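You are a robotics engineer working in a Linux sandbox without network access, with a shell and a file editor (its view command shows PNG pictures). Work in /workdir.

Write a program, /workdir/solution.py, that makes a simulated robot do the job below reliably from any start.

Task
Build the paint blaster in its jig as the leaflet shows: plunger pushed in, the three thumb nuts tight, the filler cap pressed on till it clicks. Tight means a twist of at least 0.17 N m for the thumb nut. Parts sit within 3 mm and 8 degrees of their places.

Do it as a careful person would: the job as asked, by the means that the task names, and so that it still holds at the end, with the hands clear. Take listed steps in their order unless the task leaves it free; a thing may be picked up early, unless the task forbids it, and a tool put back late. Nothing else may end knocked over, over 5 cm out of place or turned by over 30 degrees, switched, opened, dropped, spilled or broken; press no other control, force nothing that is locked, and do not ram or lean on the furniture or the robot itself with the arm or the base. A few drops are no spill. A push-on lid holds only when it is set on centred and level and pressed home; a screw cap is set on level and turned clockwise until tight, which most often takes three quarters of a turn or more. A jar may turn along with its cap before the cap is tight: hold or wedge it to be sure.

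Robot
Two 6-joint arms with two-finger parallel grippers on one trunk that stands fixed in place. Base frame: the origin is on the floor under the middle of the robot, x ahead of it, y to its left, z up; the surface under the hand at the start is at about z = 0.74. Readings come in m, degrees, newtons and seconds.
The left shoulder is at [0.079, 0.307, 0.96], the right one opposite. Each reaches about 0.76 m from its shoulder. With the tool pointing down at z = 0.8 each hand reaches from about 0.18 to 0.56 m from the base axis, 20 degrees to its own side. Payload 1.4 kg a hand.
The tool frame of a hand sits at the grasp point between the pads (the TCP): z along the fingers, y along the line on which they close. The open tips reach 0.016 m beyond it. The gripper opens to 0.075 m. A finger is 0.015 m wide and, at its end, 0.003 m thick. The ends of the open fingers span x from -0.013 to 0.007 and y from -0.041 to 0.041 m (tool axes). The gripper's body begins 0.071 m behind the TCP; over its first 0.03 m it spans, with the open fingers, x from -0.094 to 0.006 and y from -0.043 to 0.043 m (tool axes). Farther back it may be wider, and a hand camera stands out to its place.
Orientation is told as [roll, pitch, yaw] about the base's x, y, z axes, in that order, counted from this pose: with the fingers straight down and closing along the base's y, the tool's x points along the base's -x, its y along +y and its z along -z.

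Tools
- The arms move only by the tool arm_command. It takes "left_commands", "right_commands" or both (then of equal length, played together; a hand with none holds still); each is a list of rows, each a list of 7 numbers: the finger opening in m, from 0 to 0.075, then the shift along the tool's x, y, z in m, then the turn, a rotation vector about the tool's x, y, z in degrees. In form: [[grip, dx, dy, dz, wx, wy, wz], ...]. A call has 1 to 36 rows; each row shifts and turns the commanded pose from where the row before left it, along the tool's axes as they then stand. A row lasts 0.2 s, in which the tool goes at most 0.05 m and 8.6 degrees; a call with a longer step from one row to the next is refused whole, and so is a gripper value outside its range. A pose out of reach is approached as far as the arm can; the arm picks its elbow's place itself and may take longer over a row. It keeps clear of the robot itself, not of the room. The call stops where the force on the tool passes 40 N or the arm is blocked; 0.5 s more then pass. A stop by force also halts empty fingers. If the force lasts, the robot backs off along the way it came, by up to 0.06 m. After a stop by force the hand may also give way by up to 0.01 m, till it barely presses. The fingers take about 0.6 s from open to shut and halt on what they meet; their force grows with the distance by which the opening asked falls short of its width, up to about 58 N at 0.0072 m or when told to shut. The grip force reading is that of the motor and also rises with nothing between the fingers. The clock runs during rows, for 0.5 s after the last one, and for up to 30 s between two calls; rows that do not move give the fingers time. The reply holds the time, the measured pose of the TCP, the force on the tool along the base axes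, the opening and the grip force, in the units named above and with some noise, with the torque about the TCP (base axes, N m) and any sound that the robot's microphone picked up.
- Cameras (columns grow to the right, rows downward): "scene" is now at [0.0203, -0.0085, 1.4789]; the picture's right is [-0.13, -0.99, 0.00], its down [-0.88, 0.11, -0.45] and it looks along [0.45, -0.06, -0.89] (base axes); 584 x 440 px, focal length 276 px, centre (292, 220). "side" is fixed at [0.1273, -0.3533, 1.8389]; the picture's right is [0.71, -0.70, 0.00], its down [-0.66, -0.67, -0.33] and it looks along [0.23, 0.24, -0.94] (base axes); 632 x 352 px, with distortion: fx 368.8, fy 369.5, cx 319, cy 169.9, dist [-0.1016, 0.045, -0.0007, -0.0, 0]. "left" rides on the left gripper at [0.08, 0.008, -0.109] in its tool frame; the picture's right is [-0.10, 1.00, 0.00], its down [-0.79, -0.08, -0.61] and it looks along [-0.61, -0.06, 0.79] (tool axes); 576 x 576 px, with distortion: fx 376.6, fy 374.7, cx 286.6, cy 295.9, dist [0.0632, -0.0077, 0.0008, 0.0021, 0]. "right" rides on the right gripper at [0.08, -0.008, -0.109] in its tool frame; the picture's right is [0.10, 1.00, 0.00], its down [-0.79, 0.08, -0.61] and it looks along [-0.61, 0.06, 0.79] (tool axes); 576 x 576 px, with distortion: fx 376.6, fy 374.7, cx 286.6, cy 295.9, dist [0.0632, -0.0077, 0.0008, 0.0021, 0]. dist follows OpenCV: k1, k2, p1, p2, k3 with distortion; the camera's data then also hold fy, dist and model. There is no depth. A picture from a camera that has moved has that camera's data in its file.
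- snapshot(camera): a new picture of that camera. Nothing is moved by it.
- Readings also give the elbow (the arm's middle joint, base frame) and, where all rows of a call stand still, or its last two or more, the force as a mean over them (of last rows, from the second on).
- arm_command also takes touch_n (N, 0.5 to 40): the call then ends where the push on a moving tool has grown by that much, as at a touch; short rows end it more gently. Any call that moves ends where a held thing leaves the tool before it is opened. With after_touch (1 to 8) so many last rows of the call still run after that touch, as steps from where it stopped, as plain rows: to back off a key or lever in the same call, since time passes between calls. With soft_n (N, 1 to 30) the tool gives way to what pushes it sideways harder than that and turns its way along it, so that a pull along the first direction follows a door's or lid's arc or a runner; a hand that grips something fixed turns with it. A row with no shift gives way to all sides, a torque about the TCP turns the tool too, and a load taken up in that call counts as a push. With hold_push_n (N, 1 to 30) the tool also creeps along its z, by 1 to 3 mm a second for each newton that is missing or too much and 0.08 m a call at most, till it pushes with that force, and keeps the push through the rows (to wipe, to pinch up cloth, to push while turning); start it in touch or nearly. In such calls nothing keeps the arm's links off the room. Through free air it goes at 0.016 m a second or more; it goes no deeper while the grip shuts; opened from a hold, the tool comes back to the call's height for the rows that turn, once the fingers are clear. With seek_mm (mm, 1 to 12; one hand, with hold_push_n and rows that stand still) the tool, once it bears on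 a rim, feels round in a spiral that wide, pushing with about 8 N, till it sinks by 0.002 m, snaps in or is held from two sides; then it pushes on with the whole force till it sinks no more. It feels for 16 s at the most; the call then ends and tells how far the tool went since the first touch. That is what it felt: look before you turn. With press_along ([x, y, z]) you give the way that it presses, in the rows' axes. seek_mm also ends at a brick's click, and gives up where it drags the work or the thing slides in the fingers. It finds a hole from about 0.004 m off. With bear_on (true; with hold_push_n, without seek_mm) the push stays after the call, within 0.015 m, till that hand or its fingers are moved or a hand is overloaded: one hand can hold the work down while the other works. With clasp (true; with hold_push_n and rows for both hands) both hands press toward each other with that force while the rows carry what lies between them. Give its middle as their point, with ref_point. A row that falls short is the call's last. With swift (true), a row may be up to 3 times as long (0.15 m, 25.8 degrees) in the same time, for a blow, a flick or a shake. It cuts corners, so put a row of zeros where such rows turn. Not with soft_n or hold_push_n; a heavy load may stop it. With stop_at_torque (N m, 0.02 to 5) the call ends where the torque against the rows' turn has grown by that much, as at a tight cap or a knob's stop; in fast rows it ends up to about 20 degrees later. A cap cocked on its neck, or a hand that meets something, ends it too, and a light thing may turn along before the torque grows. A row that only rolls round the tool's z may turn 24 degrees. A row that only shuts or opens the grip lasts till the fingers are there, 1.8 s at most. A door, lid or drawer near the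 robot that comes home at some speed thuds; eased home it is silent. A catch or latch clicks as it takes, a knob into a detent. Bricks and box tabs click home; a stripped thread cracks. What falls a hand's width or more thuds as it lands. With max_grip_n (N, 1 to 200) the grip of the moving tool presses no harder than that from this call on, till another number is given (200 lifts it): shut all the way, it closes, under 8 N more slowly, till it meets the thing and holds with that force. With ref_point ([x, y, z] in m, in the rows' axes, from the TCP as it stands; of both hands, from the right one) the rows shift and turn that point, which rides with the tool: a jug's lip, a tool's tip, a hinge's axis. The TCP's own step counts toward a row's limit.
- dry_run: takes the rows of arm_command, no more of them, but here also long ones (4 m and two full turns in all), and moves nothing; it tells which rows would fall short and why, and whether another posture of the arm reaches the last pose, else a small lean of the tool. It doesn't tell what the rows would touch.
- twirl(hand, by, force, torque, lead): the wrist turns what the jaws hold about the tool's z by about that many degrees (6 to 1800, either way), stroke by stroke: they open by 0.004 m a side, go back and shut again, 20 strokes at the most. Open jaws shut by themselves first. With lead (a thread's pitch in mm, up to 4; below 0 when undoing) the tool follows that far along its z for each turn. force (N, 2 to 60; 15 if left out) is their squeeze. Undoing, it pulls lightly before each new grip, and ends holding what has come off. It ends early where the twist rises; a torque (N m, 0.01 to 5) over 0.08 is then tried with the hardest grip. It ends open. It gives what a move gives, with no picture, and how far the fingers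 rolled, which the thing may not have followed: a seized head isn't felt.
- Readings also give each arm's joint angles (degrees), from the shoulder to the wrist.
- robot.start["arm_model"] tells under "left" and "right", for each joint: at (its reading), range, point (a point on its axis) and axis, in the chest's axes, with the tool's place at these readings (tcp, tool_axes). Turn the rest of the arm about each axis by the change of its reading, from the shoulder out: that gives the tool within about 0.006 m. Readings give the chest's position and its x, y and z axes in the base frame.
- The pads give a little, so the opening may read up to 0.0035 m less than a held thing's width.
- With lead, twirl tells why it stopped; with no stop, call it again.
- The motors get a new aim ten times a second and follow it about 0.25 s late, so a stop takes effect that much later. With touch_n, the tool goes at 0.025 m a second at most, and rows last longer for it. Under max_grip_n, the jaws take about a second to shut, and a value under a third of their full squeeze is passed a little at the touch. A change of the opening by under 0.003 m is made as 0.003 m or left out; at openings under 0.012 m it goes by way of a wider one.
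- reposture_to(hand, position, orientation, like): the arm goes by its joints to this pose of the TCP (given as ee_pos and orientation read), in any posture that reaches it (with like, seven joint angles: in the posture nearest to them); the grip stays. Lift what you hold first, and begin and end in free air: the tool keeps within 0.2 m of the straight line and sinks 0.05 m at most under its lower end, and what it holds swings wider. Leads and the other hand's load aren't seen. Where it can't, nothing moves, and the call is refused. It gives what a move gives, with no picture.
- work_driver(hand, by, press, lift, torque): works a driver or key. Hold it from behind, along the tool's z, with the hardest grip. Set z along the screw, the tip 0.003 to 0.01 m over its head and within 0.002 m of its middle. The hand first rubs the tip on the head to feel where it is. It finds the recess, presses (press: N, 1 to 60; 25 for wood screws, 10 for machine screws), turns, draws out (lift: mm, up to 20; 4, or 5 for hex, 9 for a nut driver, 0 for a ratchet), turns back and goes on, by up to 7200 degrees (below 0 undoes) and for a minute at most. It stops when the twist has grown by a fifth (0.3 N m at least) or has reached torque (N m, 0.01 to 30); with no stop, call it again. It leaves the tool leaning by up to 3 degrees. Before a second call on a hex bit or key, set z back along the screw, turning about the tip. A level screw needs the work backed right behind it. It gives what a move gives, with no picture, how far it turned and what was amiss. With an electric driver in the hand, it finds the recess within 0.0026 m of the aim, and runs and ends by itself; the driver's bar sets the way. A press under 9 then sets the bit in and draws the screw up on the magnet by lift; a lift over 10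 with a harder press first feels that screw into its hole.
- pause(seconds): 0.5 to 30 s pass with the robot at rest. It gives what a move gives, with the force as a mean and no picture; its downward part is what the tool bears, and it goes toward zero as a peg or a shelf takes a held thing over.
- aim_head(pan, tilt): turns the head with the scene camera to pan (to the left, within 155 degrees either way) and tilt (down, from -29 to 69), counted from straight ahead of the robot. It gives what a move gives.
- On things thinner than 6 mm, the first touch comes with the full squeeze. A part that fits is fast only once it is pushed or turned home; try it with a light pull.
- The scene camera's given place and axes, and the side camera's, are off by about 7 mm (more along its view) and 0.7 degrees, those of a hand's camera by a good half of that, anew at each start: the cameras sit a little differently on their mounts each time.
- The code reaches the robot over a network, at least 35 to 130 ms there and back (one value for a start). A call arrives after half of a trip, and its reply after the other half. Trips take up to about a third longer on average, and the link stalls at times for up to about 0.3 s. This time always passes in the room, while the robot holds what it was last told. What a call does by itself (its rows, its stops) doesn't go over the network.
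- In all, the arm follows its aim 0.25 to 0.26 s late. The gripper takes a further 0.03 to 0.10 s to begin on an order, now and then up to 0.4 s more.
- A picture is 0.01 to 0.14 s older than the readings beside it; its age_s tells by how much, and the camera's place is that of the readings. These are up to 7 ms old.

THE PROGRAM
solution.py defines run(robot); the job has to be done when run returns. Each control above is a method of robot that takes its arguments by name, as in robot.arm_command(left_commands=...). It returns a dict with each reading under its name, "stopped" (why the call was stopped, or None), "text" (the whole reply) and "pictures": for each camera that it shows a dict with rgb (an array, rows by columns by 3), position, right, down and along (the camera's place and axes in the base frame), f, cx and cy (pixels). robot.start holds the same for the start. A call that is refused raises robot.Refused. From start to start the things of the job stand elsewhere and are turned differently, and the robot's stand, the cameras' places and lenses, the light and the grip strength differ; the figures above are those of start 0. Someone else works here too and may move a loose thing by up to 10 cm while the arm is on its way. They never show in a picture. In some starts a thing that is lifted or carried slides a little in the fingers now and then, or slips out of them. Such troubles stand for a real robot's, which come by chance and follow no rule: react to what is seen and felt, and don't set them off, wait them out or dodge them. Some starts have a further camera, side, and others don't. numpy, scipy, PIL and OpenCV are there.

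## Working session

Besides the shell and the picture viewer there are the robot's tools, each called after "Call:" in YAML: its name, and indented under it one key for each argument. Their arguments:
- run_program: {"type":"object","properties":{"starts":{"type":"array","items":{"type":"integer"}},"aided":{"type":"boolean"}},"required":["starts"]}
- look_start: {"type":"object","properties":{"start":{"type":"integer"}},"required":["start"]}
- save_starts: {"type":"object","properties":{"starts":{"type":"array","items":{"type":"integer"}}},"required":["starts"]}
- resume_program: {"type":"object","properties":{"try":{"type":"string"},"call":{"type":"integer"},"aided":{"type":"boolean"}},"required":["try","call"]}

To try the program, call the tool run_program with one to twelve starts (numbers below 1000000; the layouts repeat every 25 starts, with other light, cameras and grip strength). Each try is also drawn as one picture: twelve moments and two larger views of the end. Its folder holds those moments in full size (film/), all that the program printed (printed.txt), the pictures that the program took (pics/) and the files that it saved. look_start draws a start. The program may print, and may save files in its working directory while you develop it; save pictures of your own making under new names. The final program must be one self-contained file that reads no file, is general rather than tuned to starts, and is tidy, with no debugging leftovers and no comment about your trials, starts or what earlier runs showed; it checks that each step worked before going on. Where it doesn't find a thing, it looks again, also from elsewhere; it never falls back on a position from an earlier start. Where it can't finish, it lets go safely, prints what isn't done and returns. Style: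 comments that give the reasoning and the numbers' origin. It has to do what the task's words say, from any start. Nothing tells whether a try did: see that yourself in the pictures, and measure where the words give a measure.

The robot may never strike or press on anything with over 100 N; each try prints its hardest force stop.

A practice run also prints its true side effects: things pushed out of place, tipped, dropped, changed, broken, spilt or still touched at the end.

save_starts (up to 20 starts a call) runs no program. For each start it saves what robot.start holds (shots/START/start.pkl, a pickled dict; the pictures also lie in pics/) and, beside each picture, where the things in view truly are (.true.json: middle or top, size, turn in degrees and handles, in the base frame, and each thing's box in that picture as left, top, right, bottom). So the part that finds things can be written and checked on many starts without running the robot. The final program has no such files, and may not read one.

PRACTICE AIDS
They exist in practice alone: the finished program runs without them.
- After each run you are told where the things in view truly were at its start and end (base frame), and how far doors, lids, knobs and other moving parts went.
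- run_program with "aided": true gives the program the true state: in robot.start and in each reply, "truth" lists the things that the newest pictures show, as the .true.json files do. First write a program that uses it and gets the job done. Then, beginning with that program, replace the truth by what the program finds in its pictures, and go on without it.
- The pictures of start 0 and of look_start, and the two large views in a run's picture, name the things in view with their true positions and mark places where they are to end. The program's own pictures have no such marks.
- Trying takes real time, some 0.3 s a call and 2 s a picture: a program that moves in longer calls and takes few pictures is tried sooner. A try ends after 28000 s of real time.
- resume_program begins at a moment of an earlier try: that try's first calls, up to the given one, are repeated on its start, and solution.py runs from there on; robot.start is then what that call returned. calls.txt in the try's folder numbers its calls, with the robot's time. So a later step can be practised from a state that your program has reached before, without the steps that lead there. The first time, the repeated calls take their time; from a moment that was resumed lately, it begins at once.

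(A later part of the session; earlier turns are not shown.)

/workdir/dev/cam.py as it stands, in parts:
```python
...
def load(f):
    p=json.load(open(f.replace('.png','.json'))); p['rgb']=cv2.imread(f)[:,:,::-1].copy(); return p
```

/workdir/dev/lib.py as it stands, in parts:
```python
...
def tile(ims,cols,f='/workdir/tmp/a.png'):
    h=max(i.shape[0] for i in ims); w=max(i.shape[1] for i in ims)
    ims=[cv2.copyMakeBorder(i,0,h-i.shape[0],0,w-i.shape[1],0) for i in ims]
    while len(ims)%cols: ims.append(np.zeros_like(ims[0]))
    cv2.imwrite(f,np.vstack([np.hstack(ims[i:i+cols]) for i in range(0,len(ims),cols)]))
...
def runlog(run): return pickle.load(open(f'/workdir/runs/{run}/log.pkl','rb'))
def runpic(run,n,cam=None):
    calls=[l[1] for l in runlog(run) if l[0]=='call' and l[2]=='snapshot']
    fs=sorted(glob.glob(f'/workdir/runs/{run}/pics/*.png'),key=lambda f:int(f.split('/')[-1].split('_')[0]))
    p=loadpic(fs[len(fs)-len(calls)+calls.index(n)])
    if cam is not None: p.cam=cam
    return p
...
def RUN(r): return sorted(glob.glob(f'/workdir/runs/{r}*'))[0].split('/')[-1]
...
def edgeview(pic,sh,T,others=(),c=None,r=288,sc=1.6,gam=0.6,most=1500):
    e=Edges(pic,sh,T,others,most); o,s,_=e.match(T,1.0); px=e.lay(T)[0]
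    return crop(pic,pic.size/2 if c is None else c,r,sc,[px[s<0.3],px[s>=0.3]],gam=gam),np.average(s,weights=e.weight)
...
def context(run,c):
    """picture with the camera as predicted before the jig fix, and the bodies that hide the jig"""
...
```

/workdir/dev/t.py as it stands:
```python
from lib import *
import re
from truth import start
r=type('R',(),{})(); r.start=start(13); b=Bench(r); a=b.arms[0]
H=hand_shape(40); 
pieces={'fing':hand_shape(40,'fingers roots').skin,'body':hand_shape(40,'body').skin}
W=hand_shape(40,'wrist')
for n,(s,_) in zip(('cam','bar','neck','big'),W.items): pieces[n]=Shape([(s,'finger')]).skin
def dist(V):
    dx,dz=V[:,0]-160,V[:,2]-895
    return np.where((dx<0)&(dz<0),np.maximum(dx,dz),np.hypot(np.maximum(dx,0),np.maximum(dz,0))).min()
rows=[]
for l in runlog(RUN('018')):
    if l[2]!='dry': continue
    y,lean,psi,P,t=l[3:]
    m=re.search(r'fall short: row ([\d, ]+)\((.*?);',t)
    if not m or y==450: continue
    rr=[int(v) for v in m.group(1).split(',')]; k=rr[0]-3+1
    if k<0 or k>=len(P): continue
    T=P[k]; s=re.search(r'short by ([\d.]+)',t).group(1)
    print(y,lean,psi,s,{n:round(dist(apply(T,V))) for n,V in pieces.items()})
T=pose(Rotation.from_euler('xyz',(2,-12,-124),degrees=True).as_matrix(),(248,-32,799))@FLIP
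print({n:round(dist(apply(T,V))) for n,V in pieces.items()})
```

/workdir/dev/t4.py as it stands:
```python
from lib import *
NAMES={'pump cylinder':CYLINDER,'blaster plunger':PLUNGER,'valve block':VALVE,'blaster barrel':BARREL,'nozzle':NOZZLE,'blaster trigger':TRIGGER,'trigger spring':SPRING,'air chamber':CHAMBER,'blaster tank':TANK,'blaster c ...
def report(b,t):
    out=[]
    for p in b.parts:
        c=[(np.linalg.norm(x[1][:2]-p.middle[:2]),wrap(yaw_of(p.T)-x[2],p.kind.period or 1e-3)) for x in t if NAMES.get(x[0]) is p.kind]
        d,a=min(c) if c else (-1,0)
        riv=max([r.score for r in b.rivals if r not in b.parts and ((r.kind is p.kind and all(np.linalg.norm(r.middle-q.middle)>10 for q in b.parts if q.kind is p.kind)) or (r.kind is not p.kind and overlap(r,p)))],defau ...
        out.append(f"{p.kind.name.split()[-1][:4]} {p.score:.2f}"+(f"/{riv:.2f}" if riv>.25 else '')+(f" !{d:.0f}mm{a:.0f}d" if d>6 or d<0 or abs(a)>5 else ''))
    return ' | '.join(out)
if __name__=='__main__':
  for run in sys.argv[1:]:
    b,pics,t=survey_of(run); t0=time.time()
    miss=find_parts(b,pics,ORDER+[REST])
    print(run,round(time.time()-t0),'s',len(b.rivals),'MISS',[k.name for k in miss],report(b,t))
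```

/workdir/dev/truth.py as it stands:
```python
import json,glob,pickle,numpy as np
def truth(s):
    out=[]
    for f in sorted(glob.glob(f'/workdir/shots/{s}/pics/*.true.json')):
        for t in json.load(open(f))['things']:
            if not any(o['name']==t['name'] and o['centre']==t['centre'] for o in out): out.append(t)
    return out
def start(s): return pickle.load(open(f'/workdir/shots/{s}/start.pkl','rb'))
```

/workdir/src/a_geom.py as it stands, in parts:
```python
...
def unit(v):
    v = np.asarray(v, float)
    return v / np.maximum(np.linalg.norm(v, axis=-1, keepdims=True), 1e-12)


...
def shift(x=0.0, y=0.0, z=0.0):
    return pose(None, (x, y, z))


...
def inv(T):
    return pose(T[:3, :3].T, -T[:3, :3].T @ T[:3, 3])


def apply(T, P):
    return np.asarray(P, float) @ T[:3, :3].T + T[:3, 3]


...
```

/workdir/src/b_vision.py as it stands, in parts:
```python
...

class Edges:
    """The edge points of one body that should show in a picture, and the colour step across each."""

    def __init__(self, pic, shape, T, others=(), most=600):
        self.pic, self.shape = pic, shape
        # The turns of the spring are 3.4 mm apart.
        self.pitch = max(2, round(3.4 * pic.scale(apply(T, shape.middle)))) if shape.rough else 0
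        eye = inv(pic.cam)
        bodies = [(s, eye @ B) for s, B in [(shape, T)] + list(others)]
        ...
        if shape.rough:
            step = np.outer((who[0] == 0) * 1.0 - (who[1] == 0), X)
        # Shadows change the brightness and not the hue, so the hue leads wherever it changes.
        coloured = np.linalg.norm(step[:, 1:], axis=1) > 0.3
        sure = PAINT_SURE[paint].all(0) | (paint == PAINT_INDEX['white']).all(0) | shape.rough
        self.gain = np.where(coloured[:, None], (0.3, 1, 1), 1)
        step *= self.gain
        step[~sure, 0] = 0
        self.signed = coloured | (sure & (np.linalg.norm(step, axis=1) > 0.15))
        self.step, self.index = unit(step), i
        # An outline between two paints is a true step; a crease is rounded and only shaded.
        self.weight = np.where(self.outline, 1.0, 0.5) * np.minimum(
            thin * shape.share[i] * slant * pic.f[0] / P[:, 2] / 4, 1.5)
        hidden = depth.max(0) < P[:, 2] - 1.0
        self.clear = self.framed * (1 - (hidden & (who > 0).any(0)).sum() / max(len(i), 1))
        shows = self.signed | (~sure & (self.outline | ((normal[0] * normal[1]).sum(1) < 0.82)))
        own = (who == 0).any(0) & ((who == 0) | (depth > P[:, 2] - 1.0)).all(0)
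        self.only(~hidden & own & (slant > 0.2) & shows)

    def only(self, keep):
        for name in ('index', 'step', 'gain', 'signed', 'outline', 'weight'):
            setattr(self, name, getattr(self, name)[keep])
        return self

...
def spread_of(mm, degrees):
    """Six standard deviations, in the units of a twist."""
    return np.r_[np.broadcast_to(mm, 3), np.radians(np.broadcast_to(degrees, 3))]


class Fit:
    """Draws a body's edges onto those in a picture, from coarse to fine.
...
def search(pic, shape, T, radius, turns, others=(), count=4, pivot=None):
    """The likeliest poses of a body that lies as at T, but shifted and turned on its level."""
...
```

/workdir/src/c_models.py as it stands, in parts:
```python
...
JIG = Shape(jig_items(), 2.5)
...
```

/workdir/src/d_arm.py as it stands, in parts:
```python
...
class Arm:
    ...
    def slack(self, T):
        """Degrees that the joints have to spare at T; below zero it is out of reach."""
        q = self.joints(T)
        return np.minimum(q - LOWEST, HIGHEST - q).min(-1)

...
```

```bash
cd /workdir; cat >> dev/t.py <<'E'
print('----')
D=[]
for l in runlog(RUN('018')):
    if l[2]!='dry': continue
    y,lean,psi,P,t=l[3:]
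    m=re.search(r'fall short: row ([\d, ]+)\((.*?);',t)
    if not m or y==450: continue
    k=[int(v) for v in m.group(1).split(',')][0]-2
    if 0<=k<len(P): D.append(shift(5)@P[k])
V=np.vstack([v for n,v in pieces.items() if n!='big'])
for zt in range(800,900,10):
    d=[]
    for T in D:
        Q=apply(T,V); dx,dz=Q[:,0]-160,Q[:,2]-zt
        d.append(np.where((dx<0)&(dz<0),np.maximum(dx,dz),np.hypot(np.maximum(dx,0),np.maximum(dz,0))).min())
    print(zt,np.mean(d).round(1),np.std(d).round(1),np.min(d).round(1),np.max(d).round(1))
E
cd dev; python t.py | sed -n '/----/,$p'
```

```text
----
800 14.8 9.9 -10.5 39.0
810 10.5 9.6 -13.4 39.0
820 6.5 9.7 -16.3 35.8
830 4.9 9.7 -17.7 25.8
840 4.1 9.7 -20.0 15.8
850 2.8 9.0 -22.0 15.5
860 0.6 9.0 -22.0 15.5
870 -1.5 10.5 -22.0 15.5
880 -3.5 12.9 -24.2 15.5
890 -5.6 15.7 -34.2 15.5
```

View /workdir/runs/017_start13/film.png

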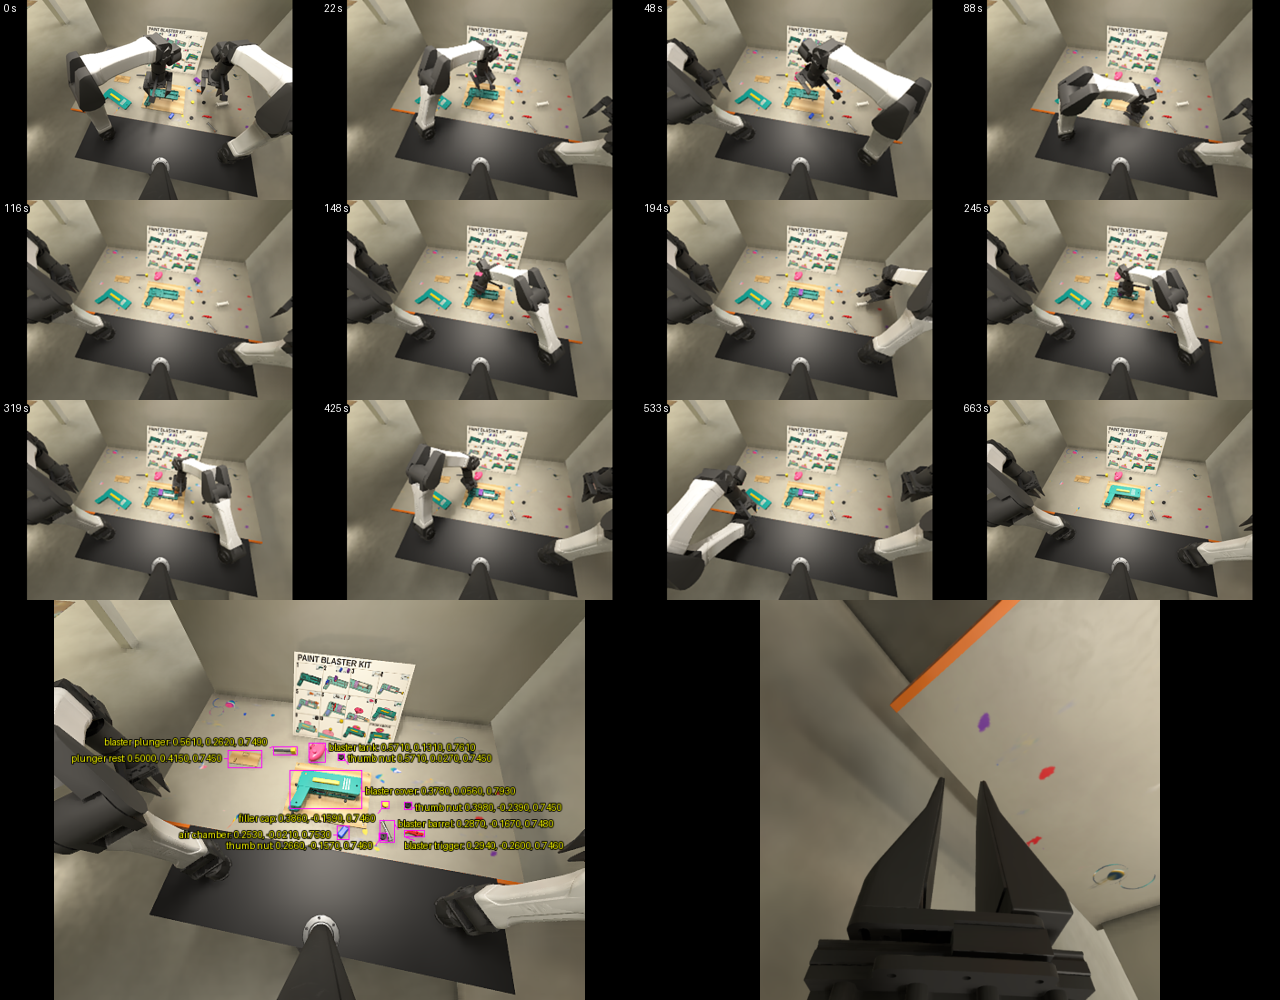

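```bash
cd /workdir; cat > dev/t.py <<'E'
from lib import *
import re
run=RUN('017'); L=runlog(run); seen=set()
for l in L:
    if l[0]=='call' and ('out of reach' in l[4]['text'] or l[4]['stopped']):
        t=[x for x in l[4]['text'].split('\n') if 'reach' in x or 'stop' in x]
        k=re.sub(r'[\d.]+','',str(t))[:60]
        if k not in seen: seen.add(k); print(l[1],l[4]['stopped'],t)
calls=[l[1] for l in L if l[0]=='call' and l[2]=='snapshot' and l[3]['camera']!='scene']
for c in calls:
    if c<45 or c>135: continue
    try: pic,others,f=context(run,c)
    except Exception as e: continue
    j=[l for l in f if l[4]=='jig']
    if not j or j[0][10]<300: continue
    pic.cam=j[0][5]; J=j[0][6]; out=[]
    for r in (2.2,5,11,24):
        fit=Fit(pic,JIG,J,spread_of(4,1.0),r,others,pic.cam,most=900)
        p=apply(pic.cam,(0,0,150)); d=apply(fit.T@inv(J),p)-p
        out.append(f'{fit.score:.2f} {d.round(1)}')
    print(c,round(fit.length),' | '.join(out))
E
cd dev; python t.py
```

```text
26 None ["left hand out of reach, approached as far as the arm can: row 2 (row 2: the arm would meet the robot's body; short by 0.008 m and 0.0 degrees)"]
136 None ['right hand out of reach, approached as far as the arm can: row 34 (row 34: joint 6 at its end (1 is at the shoulder); short by 0.005 m and 3.0 degrees)']
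146 None ['left hand out of reach, approached as far as the arm can: row 2 (row 2: joint 4 at its end (1 is at the shoulder); short by 0.03 m and 0.0 degrees)']
216 stopped in row 3 (left hand): the force on the tool passed its limit at 40 N (the readings are from after the stop); the commanded pose is now the measured one ['stops so far: 1, the hardest at 40 N', 'stopped in row 3 (left hand): the force on the tool passed its limit at 40 N (the readings are from after the stop); the commanded pose is now the measured one']
48 1261 0.50 [-1.5  2.1  1.5] | 0.50 [-1.5  2.1  1.5] | 0.50 [-1.5  2.1  1.5] | 0.50 [-1.5  2.1  1.5]
50 1180 0.48 [0.8 0.1 0.2] | 0.48 [0.8 0.1 0.2] | 0.47 [0.8 0.3 0.2] | 0.48 [0.8 0.1 0.2]
58 1217 0.49 [ 0.2  0.5 -0.2] | 0.49 [ 0.2  0.5 -0.2] | 0.49 [ 0.2  0.5 -0.2] | 0.49 [ 0.2  0.5 -0.2]
62 1671 0.49 [0.5 0.6 0.8] | 0.49 [0.5 0.6 0.8] | 0.49 [0.5 0.6 0.8] | 0.49 [0.5 0.6 0.8]
78 1017 0.46 [-1.3 -0.4  0.1] | 0.46 [-1.3 -0.4  0.1] | 0.46 [-1.3 -0.4  0.1] | 0.46 [-1.3 -0.4  0.1]
80 966 0.44 [-0.  -0.6 -0.2] | 0.44 [-0.  -0.6 -0.2] | 0.44 [-0.  -0.6 -0.2] | 0.44 [-0.  -0.6 -0.2]
82 987 0.44 [-1.3  1.2 -0.3] | 0.44 [-1.3  1.2 -0.3] | 0.44 [-1.3  1.2 -0.3] | 0.44 [-1.3  1.2 -0.3]
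84 951 0.44 [ 0.5 -0.9  0. ] | 0.44 [ 0.4 -0.9  0. ] | 0.44 [ 0.4 -0.9  0. ] | 0.44 [ 0.5 -0.9  0. ]
94 972 0.43 [-0.5  0.4 -0.4] | 0.43 [-0.5  0.4 -0.4] | 0.43 [-0.5  0.4 -0.4] | 0.43 [-0.5  0.4 -0.4]
98 1275 0.45 [-2.2  1.3 -0. ] | 0.44 [-2.2  1.3 -0. ] | 0.44 [-2.2  1.3 -0. ] | 0.44 [-2.2  1.3 -0. ]
101 378 0.81 [-4.6 -3.5  3. ] | 0.81 [-4.6 -3.5  3. ] | 0.81 [-4.6 -3.5  3. ] | 0.81 [-4.6 -3.5  3. ]
110 1293 0.36 [-0.1  0.3 -5.1] | 0.37 [ 0.   0.3 -5.2] | 0.36 [ 0.   0.3 -5.1] | 0.36 [-0.   0.3 -5.2]
112 1174 0.30 [ 0.3 -0.1  0.4] | 0.33 [ 0.8  0.3 -5.6] | 0.33 [ 0.8  0.2 -5.6] | 0.33 [ 0.8  0.2 -5.6]
114 1150 0.45 [-2.6 -0.4  1.1] | 0.32 [ 1.8 -0.4 -5.5] | 0.32 [ 1.7 -0.4 -5.3] | 0.32 [ 1.8 -0.4 -5.3]
122 1190 0.45 [-1.9  0.2 -0.4] | 0.30 [ 1.8  0.1 -6. ] | 0.29 [ 2.1  0.  -6.2] | 0.30 [ 1.9  0.1 -5.9]
126 1319 0.38 [ 1.  -0.8 -6.3] | 0.38 [ 0.9 -0.8 -6.5] | 0.38 [ 0.9 -0.8 -6.5] | 0.38 [ 0.9 -0.8 -6.5]
```

```bash
cd /workdir; cat > dev/t.py <<'E'
from lib import *
run=RUN('017'); ims=[]
for c,r in ((110,5),(114,2.2)):
    pic,others,f=context(run,c); j=[l for l in f if l[4]=='jig']; pic.cam=j[0][5]; J=j[0][6]
    fit=Fit(pic,JIG,J,spread_of(4,1.0),r,others,pic.cam,most=900)
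    ims.append(edgeview(pic,JIG,fit.T,others,sc=1.5)[0])
tile(ims,2)
E
cd dev; python t.py
```

```text
(no output)
```

View /workdir/tmp/a.png

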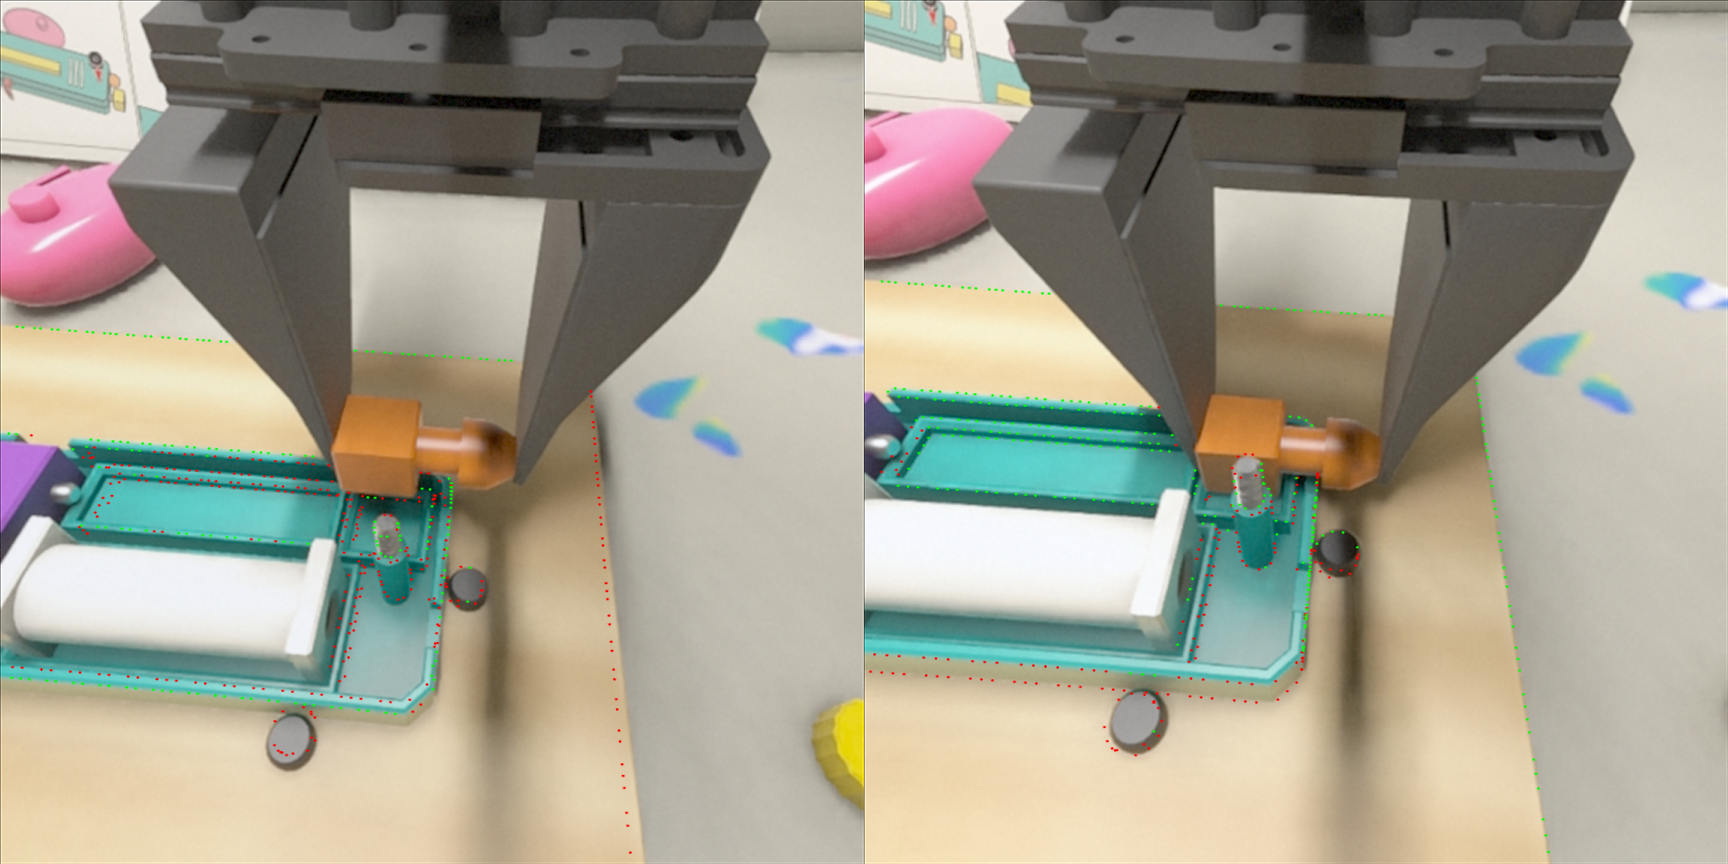

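```bash
cd /workdir; git init -q 2>/dev/null; printf 'runs\nshots\ntmp\npics\nstart0\n' > .gitignore; git add -A >/dev/null; git commit -qm ctx4 2>&1 | tail -1
python - <<'E'
import re
f='/workdir/src/b_vision.py'; s=open(f).read()
s=s.replace("""        self.signed = coloured | (sure & (np.linalg.norm(step, axis=1) > 0.15))
""","""        # Seen at under 17 degrees, a glossy side mirrors what lies at its foot. Then the foot doesn't
        # show, and the upper edge shows in colours that can't be foretold.
        mirror = ((np.abs((normal * unit(P)).sum(2)) < GR) & (np.abs(normal @ up) < 0.5) & (who == 0)).any(0) & shape.sharp[i]
        foot = mirror & self.outline & (np.abs(shape.tangents[i] @ T[:3, :3].T @ up) < 0.5)
        sure &= ~mirror
        self.signed = (coloured & ~mirror) | (sure & (np.linalg.norm(step, axis=1) > 0.15))
""")
s=s.replace("self.only(~hidden & own & (slant > 0.2) & shows)","self.only(~hidden & ~foot & own & (slant > 0.2) & shows)")
s=s.replace("class Edges:","GR = 0.3\nclass Edges:")
open(f,'w').write(s)
E
cat > dev/t.py <<'E'
from lib import *
import lib
run=RUN('017')
for g in (0.0,0.22,0.3,0.4):
  lib.GR=g; print('GR',g)
  for c in (48,62,80,98,110,112,114,122,126):
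    pic,others,f=context(run,c); j=[l for l in f if l[4]=='jig']
    pic.cam=j[0][5]; J=j[0][6]; out=[]
    for r in (2.2,5,24):
        fit=Fit(pic,JIG,J,spread_of(4,1.0),r,others,pic.cam,most=900)
        p=apply(pic.cam,(0,0,150)); d=apply(fit.T@inv(J),p)-p
        out.append(f'{fit.score:.2f} {d.round(1)}')
    print(c,round(fit.length),' | '.join(out))
E
cd dev; python t.py
```

```text
bash: line 123: git: command not found
GR 0.0
48 1261 0.50 [-1.5  2.1  1.5] | 0.50 [-1.5  2.1  1.5] | 0.50 [-1.5  2.1  1.5]
62 1671 0.49 [0.5 0.6 0.8] | 0.49 [0.5 0.6 0.8] | 0.49 [0.5 0.6 0.8]
80 966 0.44 [-0.  -0.6 -0.2] | 0.44 [-0.  -0.6 -0.2] | 0.44 [-0.  -0.6 -0.2]
98 1275 0.45 [-2.2  1.3 -0. ] | 0.44 [-2.2  1.3 -0. ] | 0.44 [-2.2  1.3 -0. ]
110 1293 0.36 [-0.1  0.3 -5.1] | 0.37 [ 0.   0.3 -5.2] | 0.36 [-0.   0.3 -5.2]
112 1174 0.30 [ 0.3 -0.1  0.4] | 0.33 [ 0.8  0.3 -5.6] | 0.33 [ 0.8  0.2 -5.6]
114 1150 0.45 [-2.6 -0.4  1.1] | 0.32 [ 1.8 -0.4 -5.5] | 0.32 [ 1.8 -0.4 -5.3]
122 1190 0.45 [-1.9  0.2 -0.4] | 0.30 [ 1.8  0.1 -6. ] | 0.30 [ 1.9  0.1 -5.9]
126 1319 0.38 [ 1.  -0.8 -6.3] | 0.38 [ 0.9 -0.8 -6.5] | 0.38 [ 0.9 -0.8 -6.5]
GR 0.22
48 1258 0.54 [-1.5  2.   1.5] | 0.54 [-1.5  2.   1.5] | 0.54 [-1.5  2.   1.5]
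62 1689 0.55 [0.4 0.5 0.9] | 0.55 [0.4 0.5 0.9] | 0.55 [0.4 0.5 0.9]
80 972 0.53 [ 0.  -0.8 -0.1] | 0.53 [-0.  -0.8 -0. ] | 0.53 [ 0.  -0.8 -0.1]
98 1311 0.54 [-2.1  1.2  0.1] | 0.54 [-2.1  1.2  0.1] | 0.54 [-2.1  1.2  0.1]
110 1140 0.60 [-2.8 -0.5  1.1] | 0.60 [-2.8 -0.5  1.1] | 0.59 [-2.8 -0.5  1.1]
112 1045 0.56 [-3.6 -0.4  0.9] | 0.55 [-3.6 -0.3  1. ] | 0.57 [-3.7 -0.3  1.1]
114 1059 0.55 [-2.4 -0.4  0.9] | 0.56 [-2.4 -0.4  1. ] | 0.57 [-2.4 -0.4  1. ]
122 1109 0.53 [-2.1  0.2 -0.3] | 0.53 [-2.1  0.2 -0.3] | 0.53 [-2.1  0.2 -0.2]
126 1163 0.60 [-1.2 -1.4 -0.7] | 0.60 [-1.2 -1.3 -0.7] | 0.60 [-1.2 -1.4 -0.7]
GR 0.3
48 1253 0.57 [-1.5  2.   1.6] | 0.58 [-1.5  2.   1.6] | 0.58 [-1.5  2.   1.6]
62 1694 0.57 [0.3 0.4 1. ] | 0.57 [0.3 0.4 1. ] | 0.57 [0.3 0.4 1. ]
80 921 0.56 [-0.  -0.8 -0. ] | 0.56 [-0.  -0.8 -0. ] | 0.56 [-0.  -0.8 -0. ]
98 1272 0.56 [-2.1  1.1  0. ] | 0.56 [-2.1  1.1  0. ] | 0.56 [-2.1  1.1  0. ]
110 1134 0.60 [-2.8 -0.5  1.1] | 0.60 [-2.8 -0.5  1.1] | 0.60 [-2.8 -0.5  1.1]
112 1039 0.57 [-3.6 -0.3  1. ] | 0.57 [-3.6 -0.3  0.9] | 0.59 [-3.7 -0.3  1. ]
114 1041 0.57 [-2.4 -0.4  0.9] | 0.56 [-2.4 -0.4  0.9] | 0.57 [-2.4 -0.4  1. ]
122 1081 0.58 [-1.9  0.2 -0.3] | 0.58 [-1.9  0.2 -0.3] | 0.58 [-1.9  0.2 -0.3]
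126 1142 0.60 [-1.2 -1.4 -0.7] | 0.60 [-1.2 -1.3 -0.7] | 0.60 [-1.1 -1.4 -0.7]
GR 0.4
48 1253 0.58 [-1.5  2.   1.6] | 0.58 [-1.5  2.   1.6] | 0.58 [-1.5  2.   1.6]
62 1694 0.57 [0.3 0.4 1. ] | 0.57 [0.3 0.4 1. ] | 0.57 [0.3 0.4 1. ]
80 936 0.57 [ 0.  -0.8 -0. ] | 0.57 [ 0.  -0.8 -0.1] | 0.57 [-0.  -0.8 -0.1]
98 1248 0.56 [-2.1  1.1 -0. ] | 0.57 [-2.1  1.1 -0. ] | 0.56 [-2.1  1.1 -0. ]
110 1125 0.60 [-2.8 -0.5  1. ] | 0.61 [-2.8 -0.5  1.1] | 0.61 [-2.8 -0.5  1.1]
112 1017 0.56 [-3.5 -0.3  1. ] | 0.58 [-3.6 -0.4  0.8] | 0.58 [-3.6 -0.4  0.8]
114 1038 0.58 [-2.4 -0.4  1. ] | 0.58 [-2.4 -0.4  1. ] | 0.58 [-2.4 -0.4  1. ]
122 1090 0.58 [-2.   0.2 -0.3] | 0.58 [-1.9  0.2 -0.3] | 0.58 [-1.9  0.2 -0.3]
126 1145 0.61 [-1.1 -1.4 -0.7] | 0.60 [-1.1 -1.4 -0.8] | 0.61 [-1.1 -1.3 -0.7]bash: git: command not found
```

```bash
cd /workdir; rm -f .gitignore; mkdir -p bak; sed -i 's/^GR = 0.3$//; s/< GR)/< 0.3)/' src/b_vision.py; python - <<'E'
f='/workdir/src/b_vision.py'; s=open(f).read(); s=s.replace('\n\n\n\nclass Edges','\n\n\nclass Edges'); open(f,'w').write(s)
E
cp -r src bak/src_c5a; ls runs; cd dev; for r in $(ls ../runs | grep -E '^01[0-3]'); do python - <<E
import pickle
L=pickle.load(open('/workdir/runs/$r/log.pkl','rb')); print('$r',sum(l[2]=='view' for l in L))
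E
done
```

```text
002_start1
004_start0
005_start0
006_start0
007_start0
008_start1
008_start10
009_start10
009_start4
010_start10
011_start4
012_start0
012_start3
013_start26
013_start27
013_start30
013_start34
013_start37
013_start39
013_start41
013_start44
014_start5
015_start5
015_start8
016_start5
016_start8
017_start13
018_start13
012_start0 20
012_start3 20
013_start26 0
013_start27 16
013_start30 16
013_start34 16
013_start37 16
013_start39 16
013_start41 16
013_start44 16Traceback (most recent call last):
  File "<stdin>", line 2, in <module>
  File "<stdin>", line 2, in <genexpr>
KeyError: 2
Traceback (most recent call last):
  File "<stdin>", line 2, in <module>
  File "<stdin>", line 2, in <genexpr>
KeyError: 2
```

```bash
cd /workdir/dev; (OMP_NUM_THREADS=1 python t4.py 013_start27 013_start30 013_start34 013_start37 > ../tmp/t4a.txt 2>&1 &  OMP_NUM_THREADS=1 python t4.py 013_start39 013_start41 013_start44 012_start0 > ../tmp/t4b.txt 2>&1; wait); cat ../tmp/t4a.txt ../tmp/t4b.txt
```

```text
013_start27 37 s 50 MISS [] nut 0.78/0.31 | nut 0.78/0.31 | cham 0.77 | nut 0.76/0.31 | cap 0.73 | nozz 0.69 | trig 0.69 | cyli 0.69/0.41 | rest 0.64 !-1mm0d | plun 0.63/0.43 !7mm1d | cove 0.62/0.33 | bloc 0.60 | barr 0.55/0.43 | tank 0.46/0.35 | spri 0.37/0.31
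013_start30 30 s 38 MISS [] nut 0.84/0.38 | nut 0.81/0.38 | nut 0.80/0.38 | cyli 0.75/0.52 | rest 0.74 | trig 0.72 | cham 0.71 | nozz 0.70/0.42 | cap 0.70/0.42 | plun 0.66/0.50 | barr 0.63/0.52 | bloc 0.59/0.37 | spri 0.58/0.38 | tank 0.49/0.32 | cove 0.26/0.29 !53mm-0d
013_start34 34 s 55 MISS [] cap 0.78/0.44 | trig 0.78 | cham 0.76 | nut 0.76/0.37 | nut 0.75/0.37 | rest 0.72 | nut 0.72/0.37 | nozz 0.69/0.44 | cyli 0.67/0.44 | cove 0.66/0.30 | bloc 0.64 | barr 0.63/0.44 | tank 0.54/0.30 | plun 0.53/0.44 !5mm6d | spri 0.51/0.37
013_start37 41 s 57 MISS [] nut 0.83/0.31 | nut 0.81/0.31 | nut 0.79/0.31 | rest 0.75 | cham 0.74/0.35 | cap 0.73/0.36 | barr 0.71/0.50 | trig 0.70 | cyli 0.67/0.46 !5mm-180d | bloc 0.66 | nozz 0.63/0.41 | cove 0.62 | tank 0.53/0.36 | plun 0.47/0.50 | spri 0.42/0.31 !3mm18d
013_start39 34 s 40 MISS [] nut 0.82/0.28 | nut 0.79/0.28 | cap 0.77/0.46 | nut 0.75/0.28 | rest 0.70 !-1mm0d | cyli 0.70/0.41 | trig 0.69 | barr 0.67/0.50 | cham 0.66 | nozz 0.62/0.46 | plun 0.61/0.50 | bloc 0.57/0.29 | cove 0.53/0.35 | tank 0.52/0.33 | spri 0.36/0.31
013_start41 36 s 42 MISS ['thumb nut'] nut 0.81/0.31 | nut 0.80/0.31 | cham 0.80 | cap 0.73/0.41 | trig 0.72 | nozz 0.70/0.41 | cyli 0.69/0.42 | bloc 0.68 | barr 0.67/0.42 | rest 0.61 !-1mm0d | cove 0.59 | plun 0.56/0.36 !8mm2d | spri 0.56/0.31 !7mm13d | tank 0.50/0.27
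013_start44 39 s 51 MISS [] nut 0.80/0.32 | nut 0.79/0.32 | nut 0.77/0.32 | trig 0.74 | rest 0.71 !6mm0d | cap 0.70/0.27 | cyli 0.69/0.38 | nozz 0.68 | cham 0.66 | bloc 0.61/0.33 | plun 0.58/0.48 | cove 0.55 !8mm0d | tank 0.53/0.35 !7mm-1d | spri 0.50/0.32 | barr 0.43/0.48 !515mm76d
Traceback (most recent call last):
  File "/workdir/dev/t4.py", line 13, in <module>
    b,pics,t=survey_of(run); t0=time.time()
             ~~~~~~~~~^^^^^
  File "/workdir/dev/lib.py", line 72, in survey_of
    _,_,_,_,a.errors,a.doubt=[l for l in L if l[2]=='errors' and l[3]==a.name][0]
                             ~~~~~~~~~~~~~~~~~~~~~~~~~~~~~~~~~~~~~~~~~~~~~~~~~^^^
IndexError: list index out of range
```

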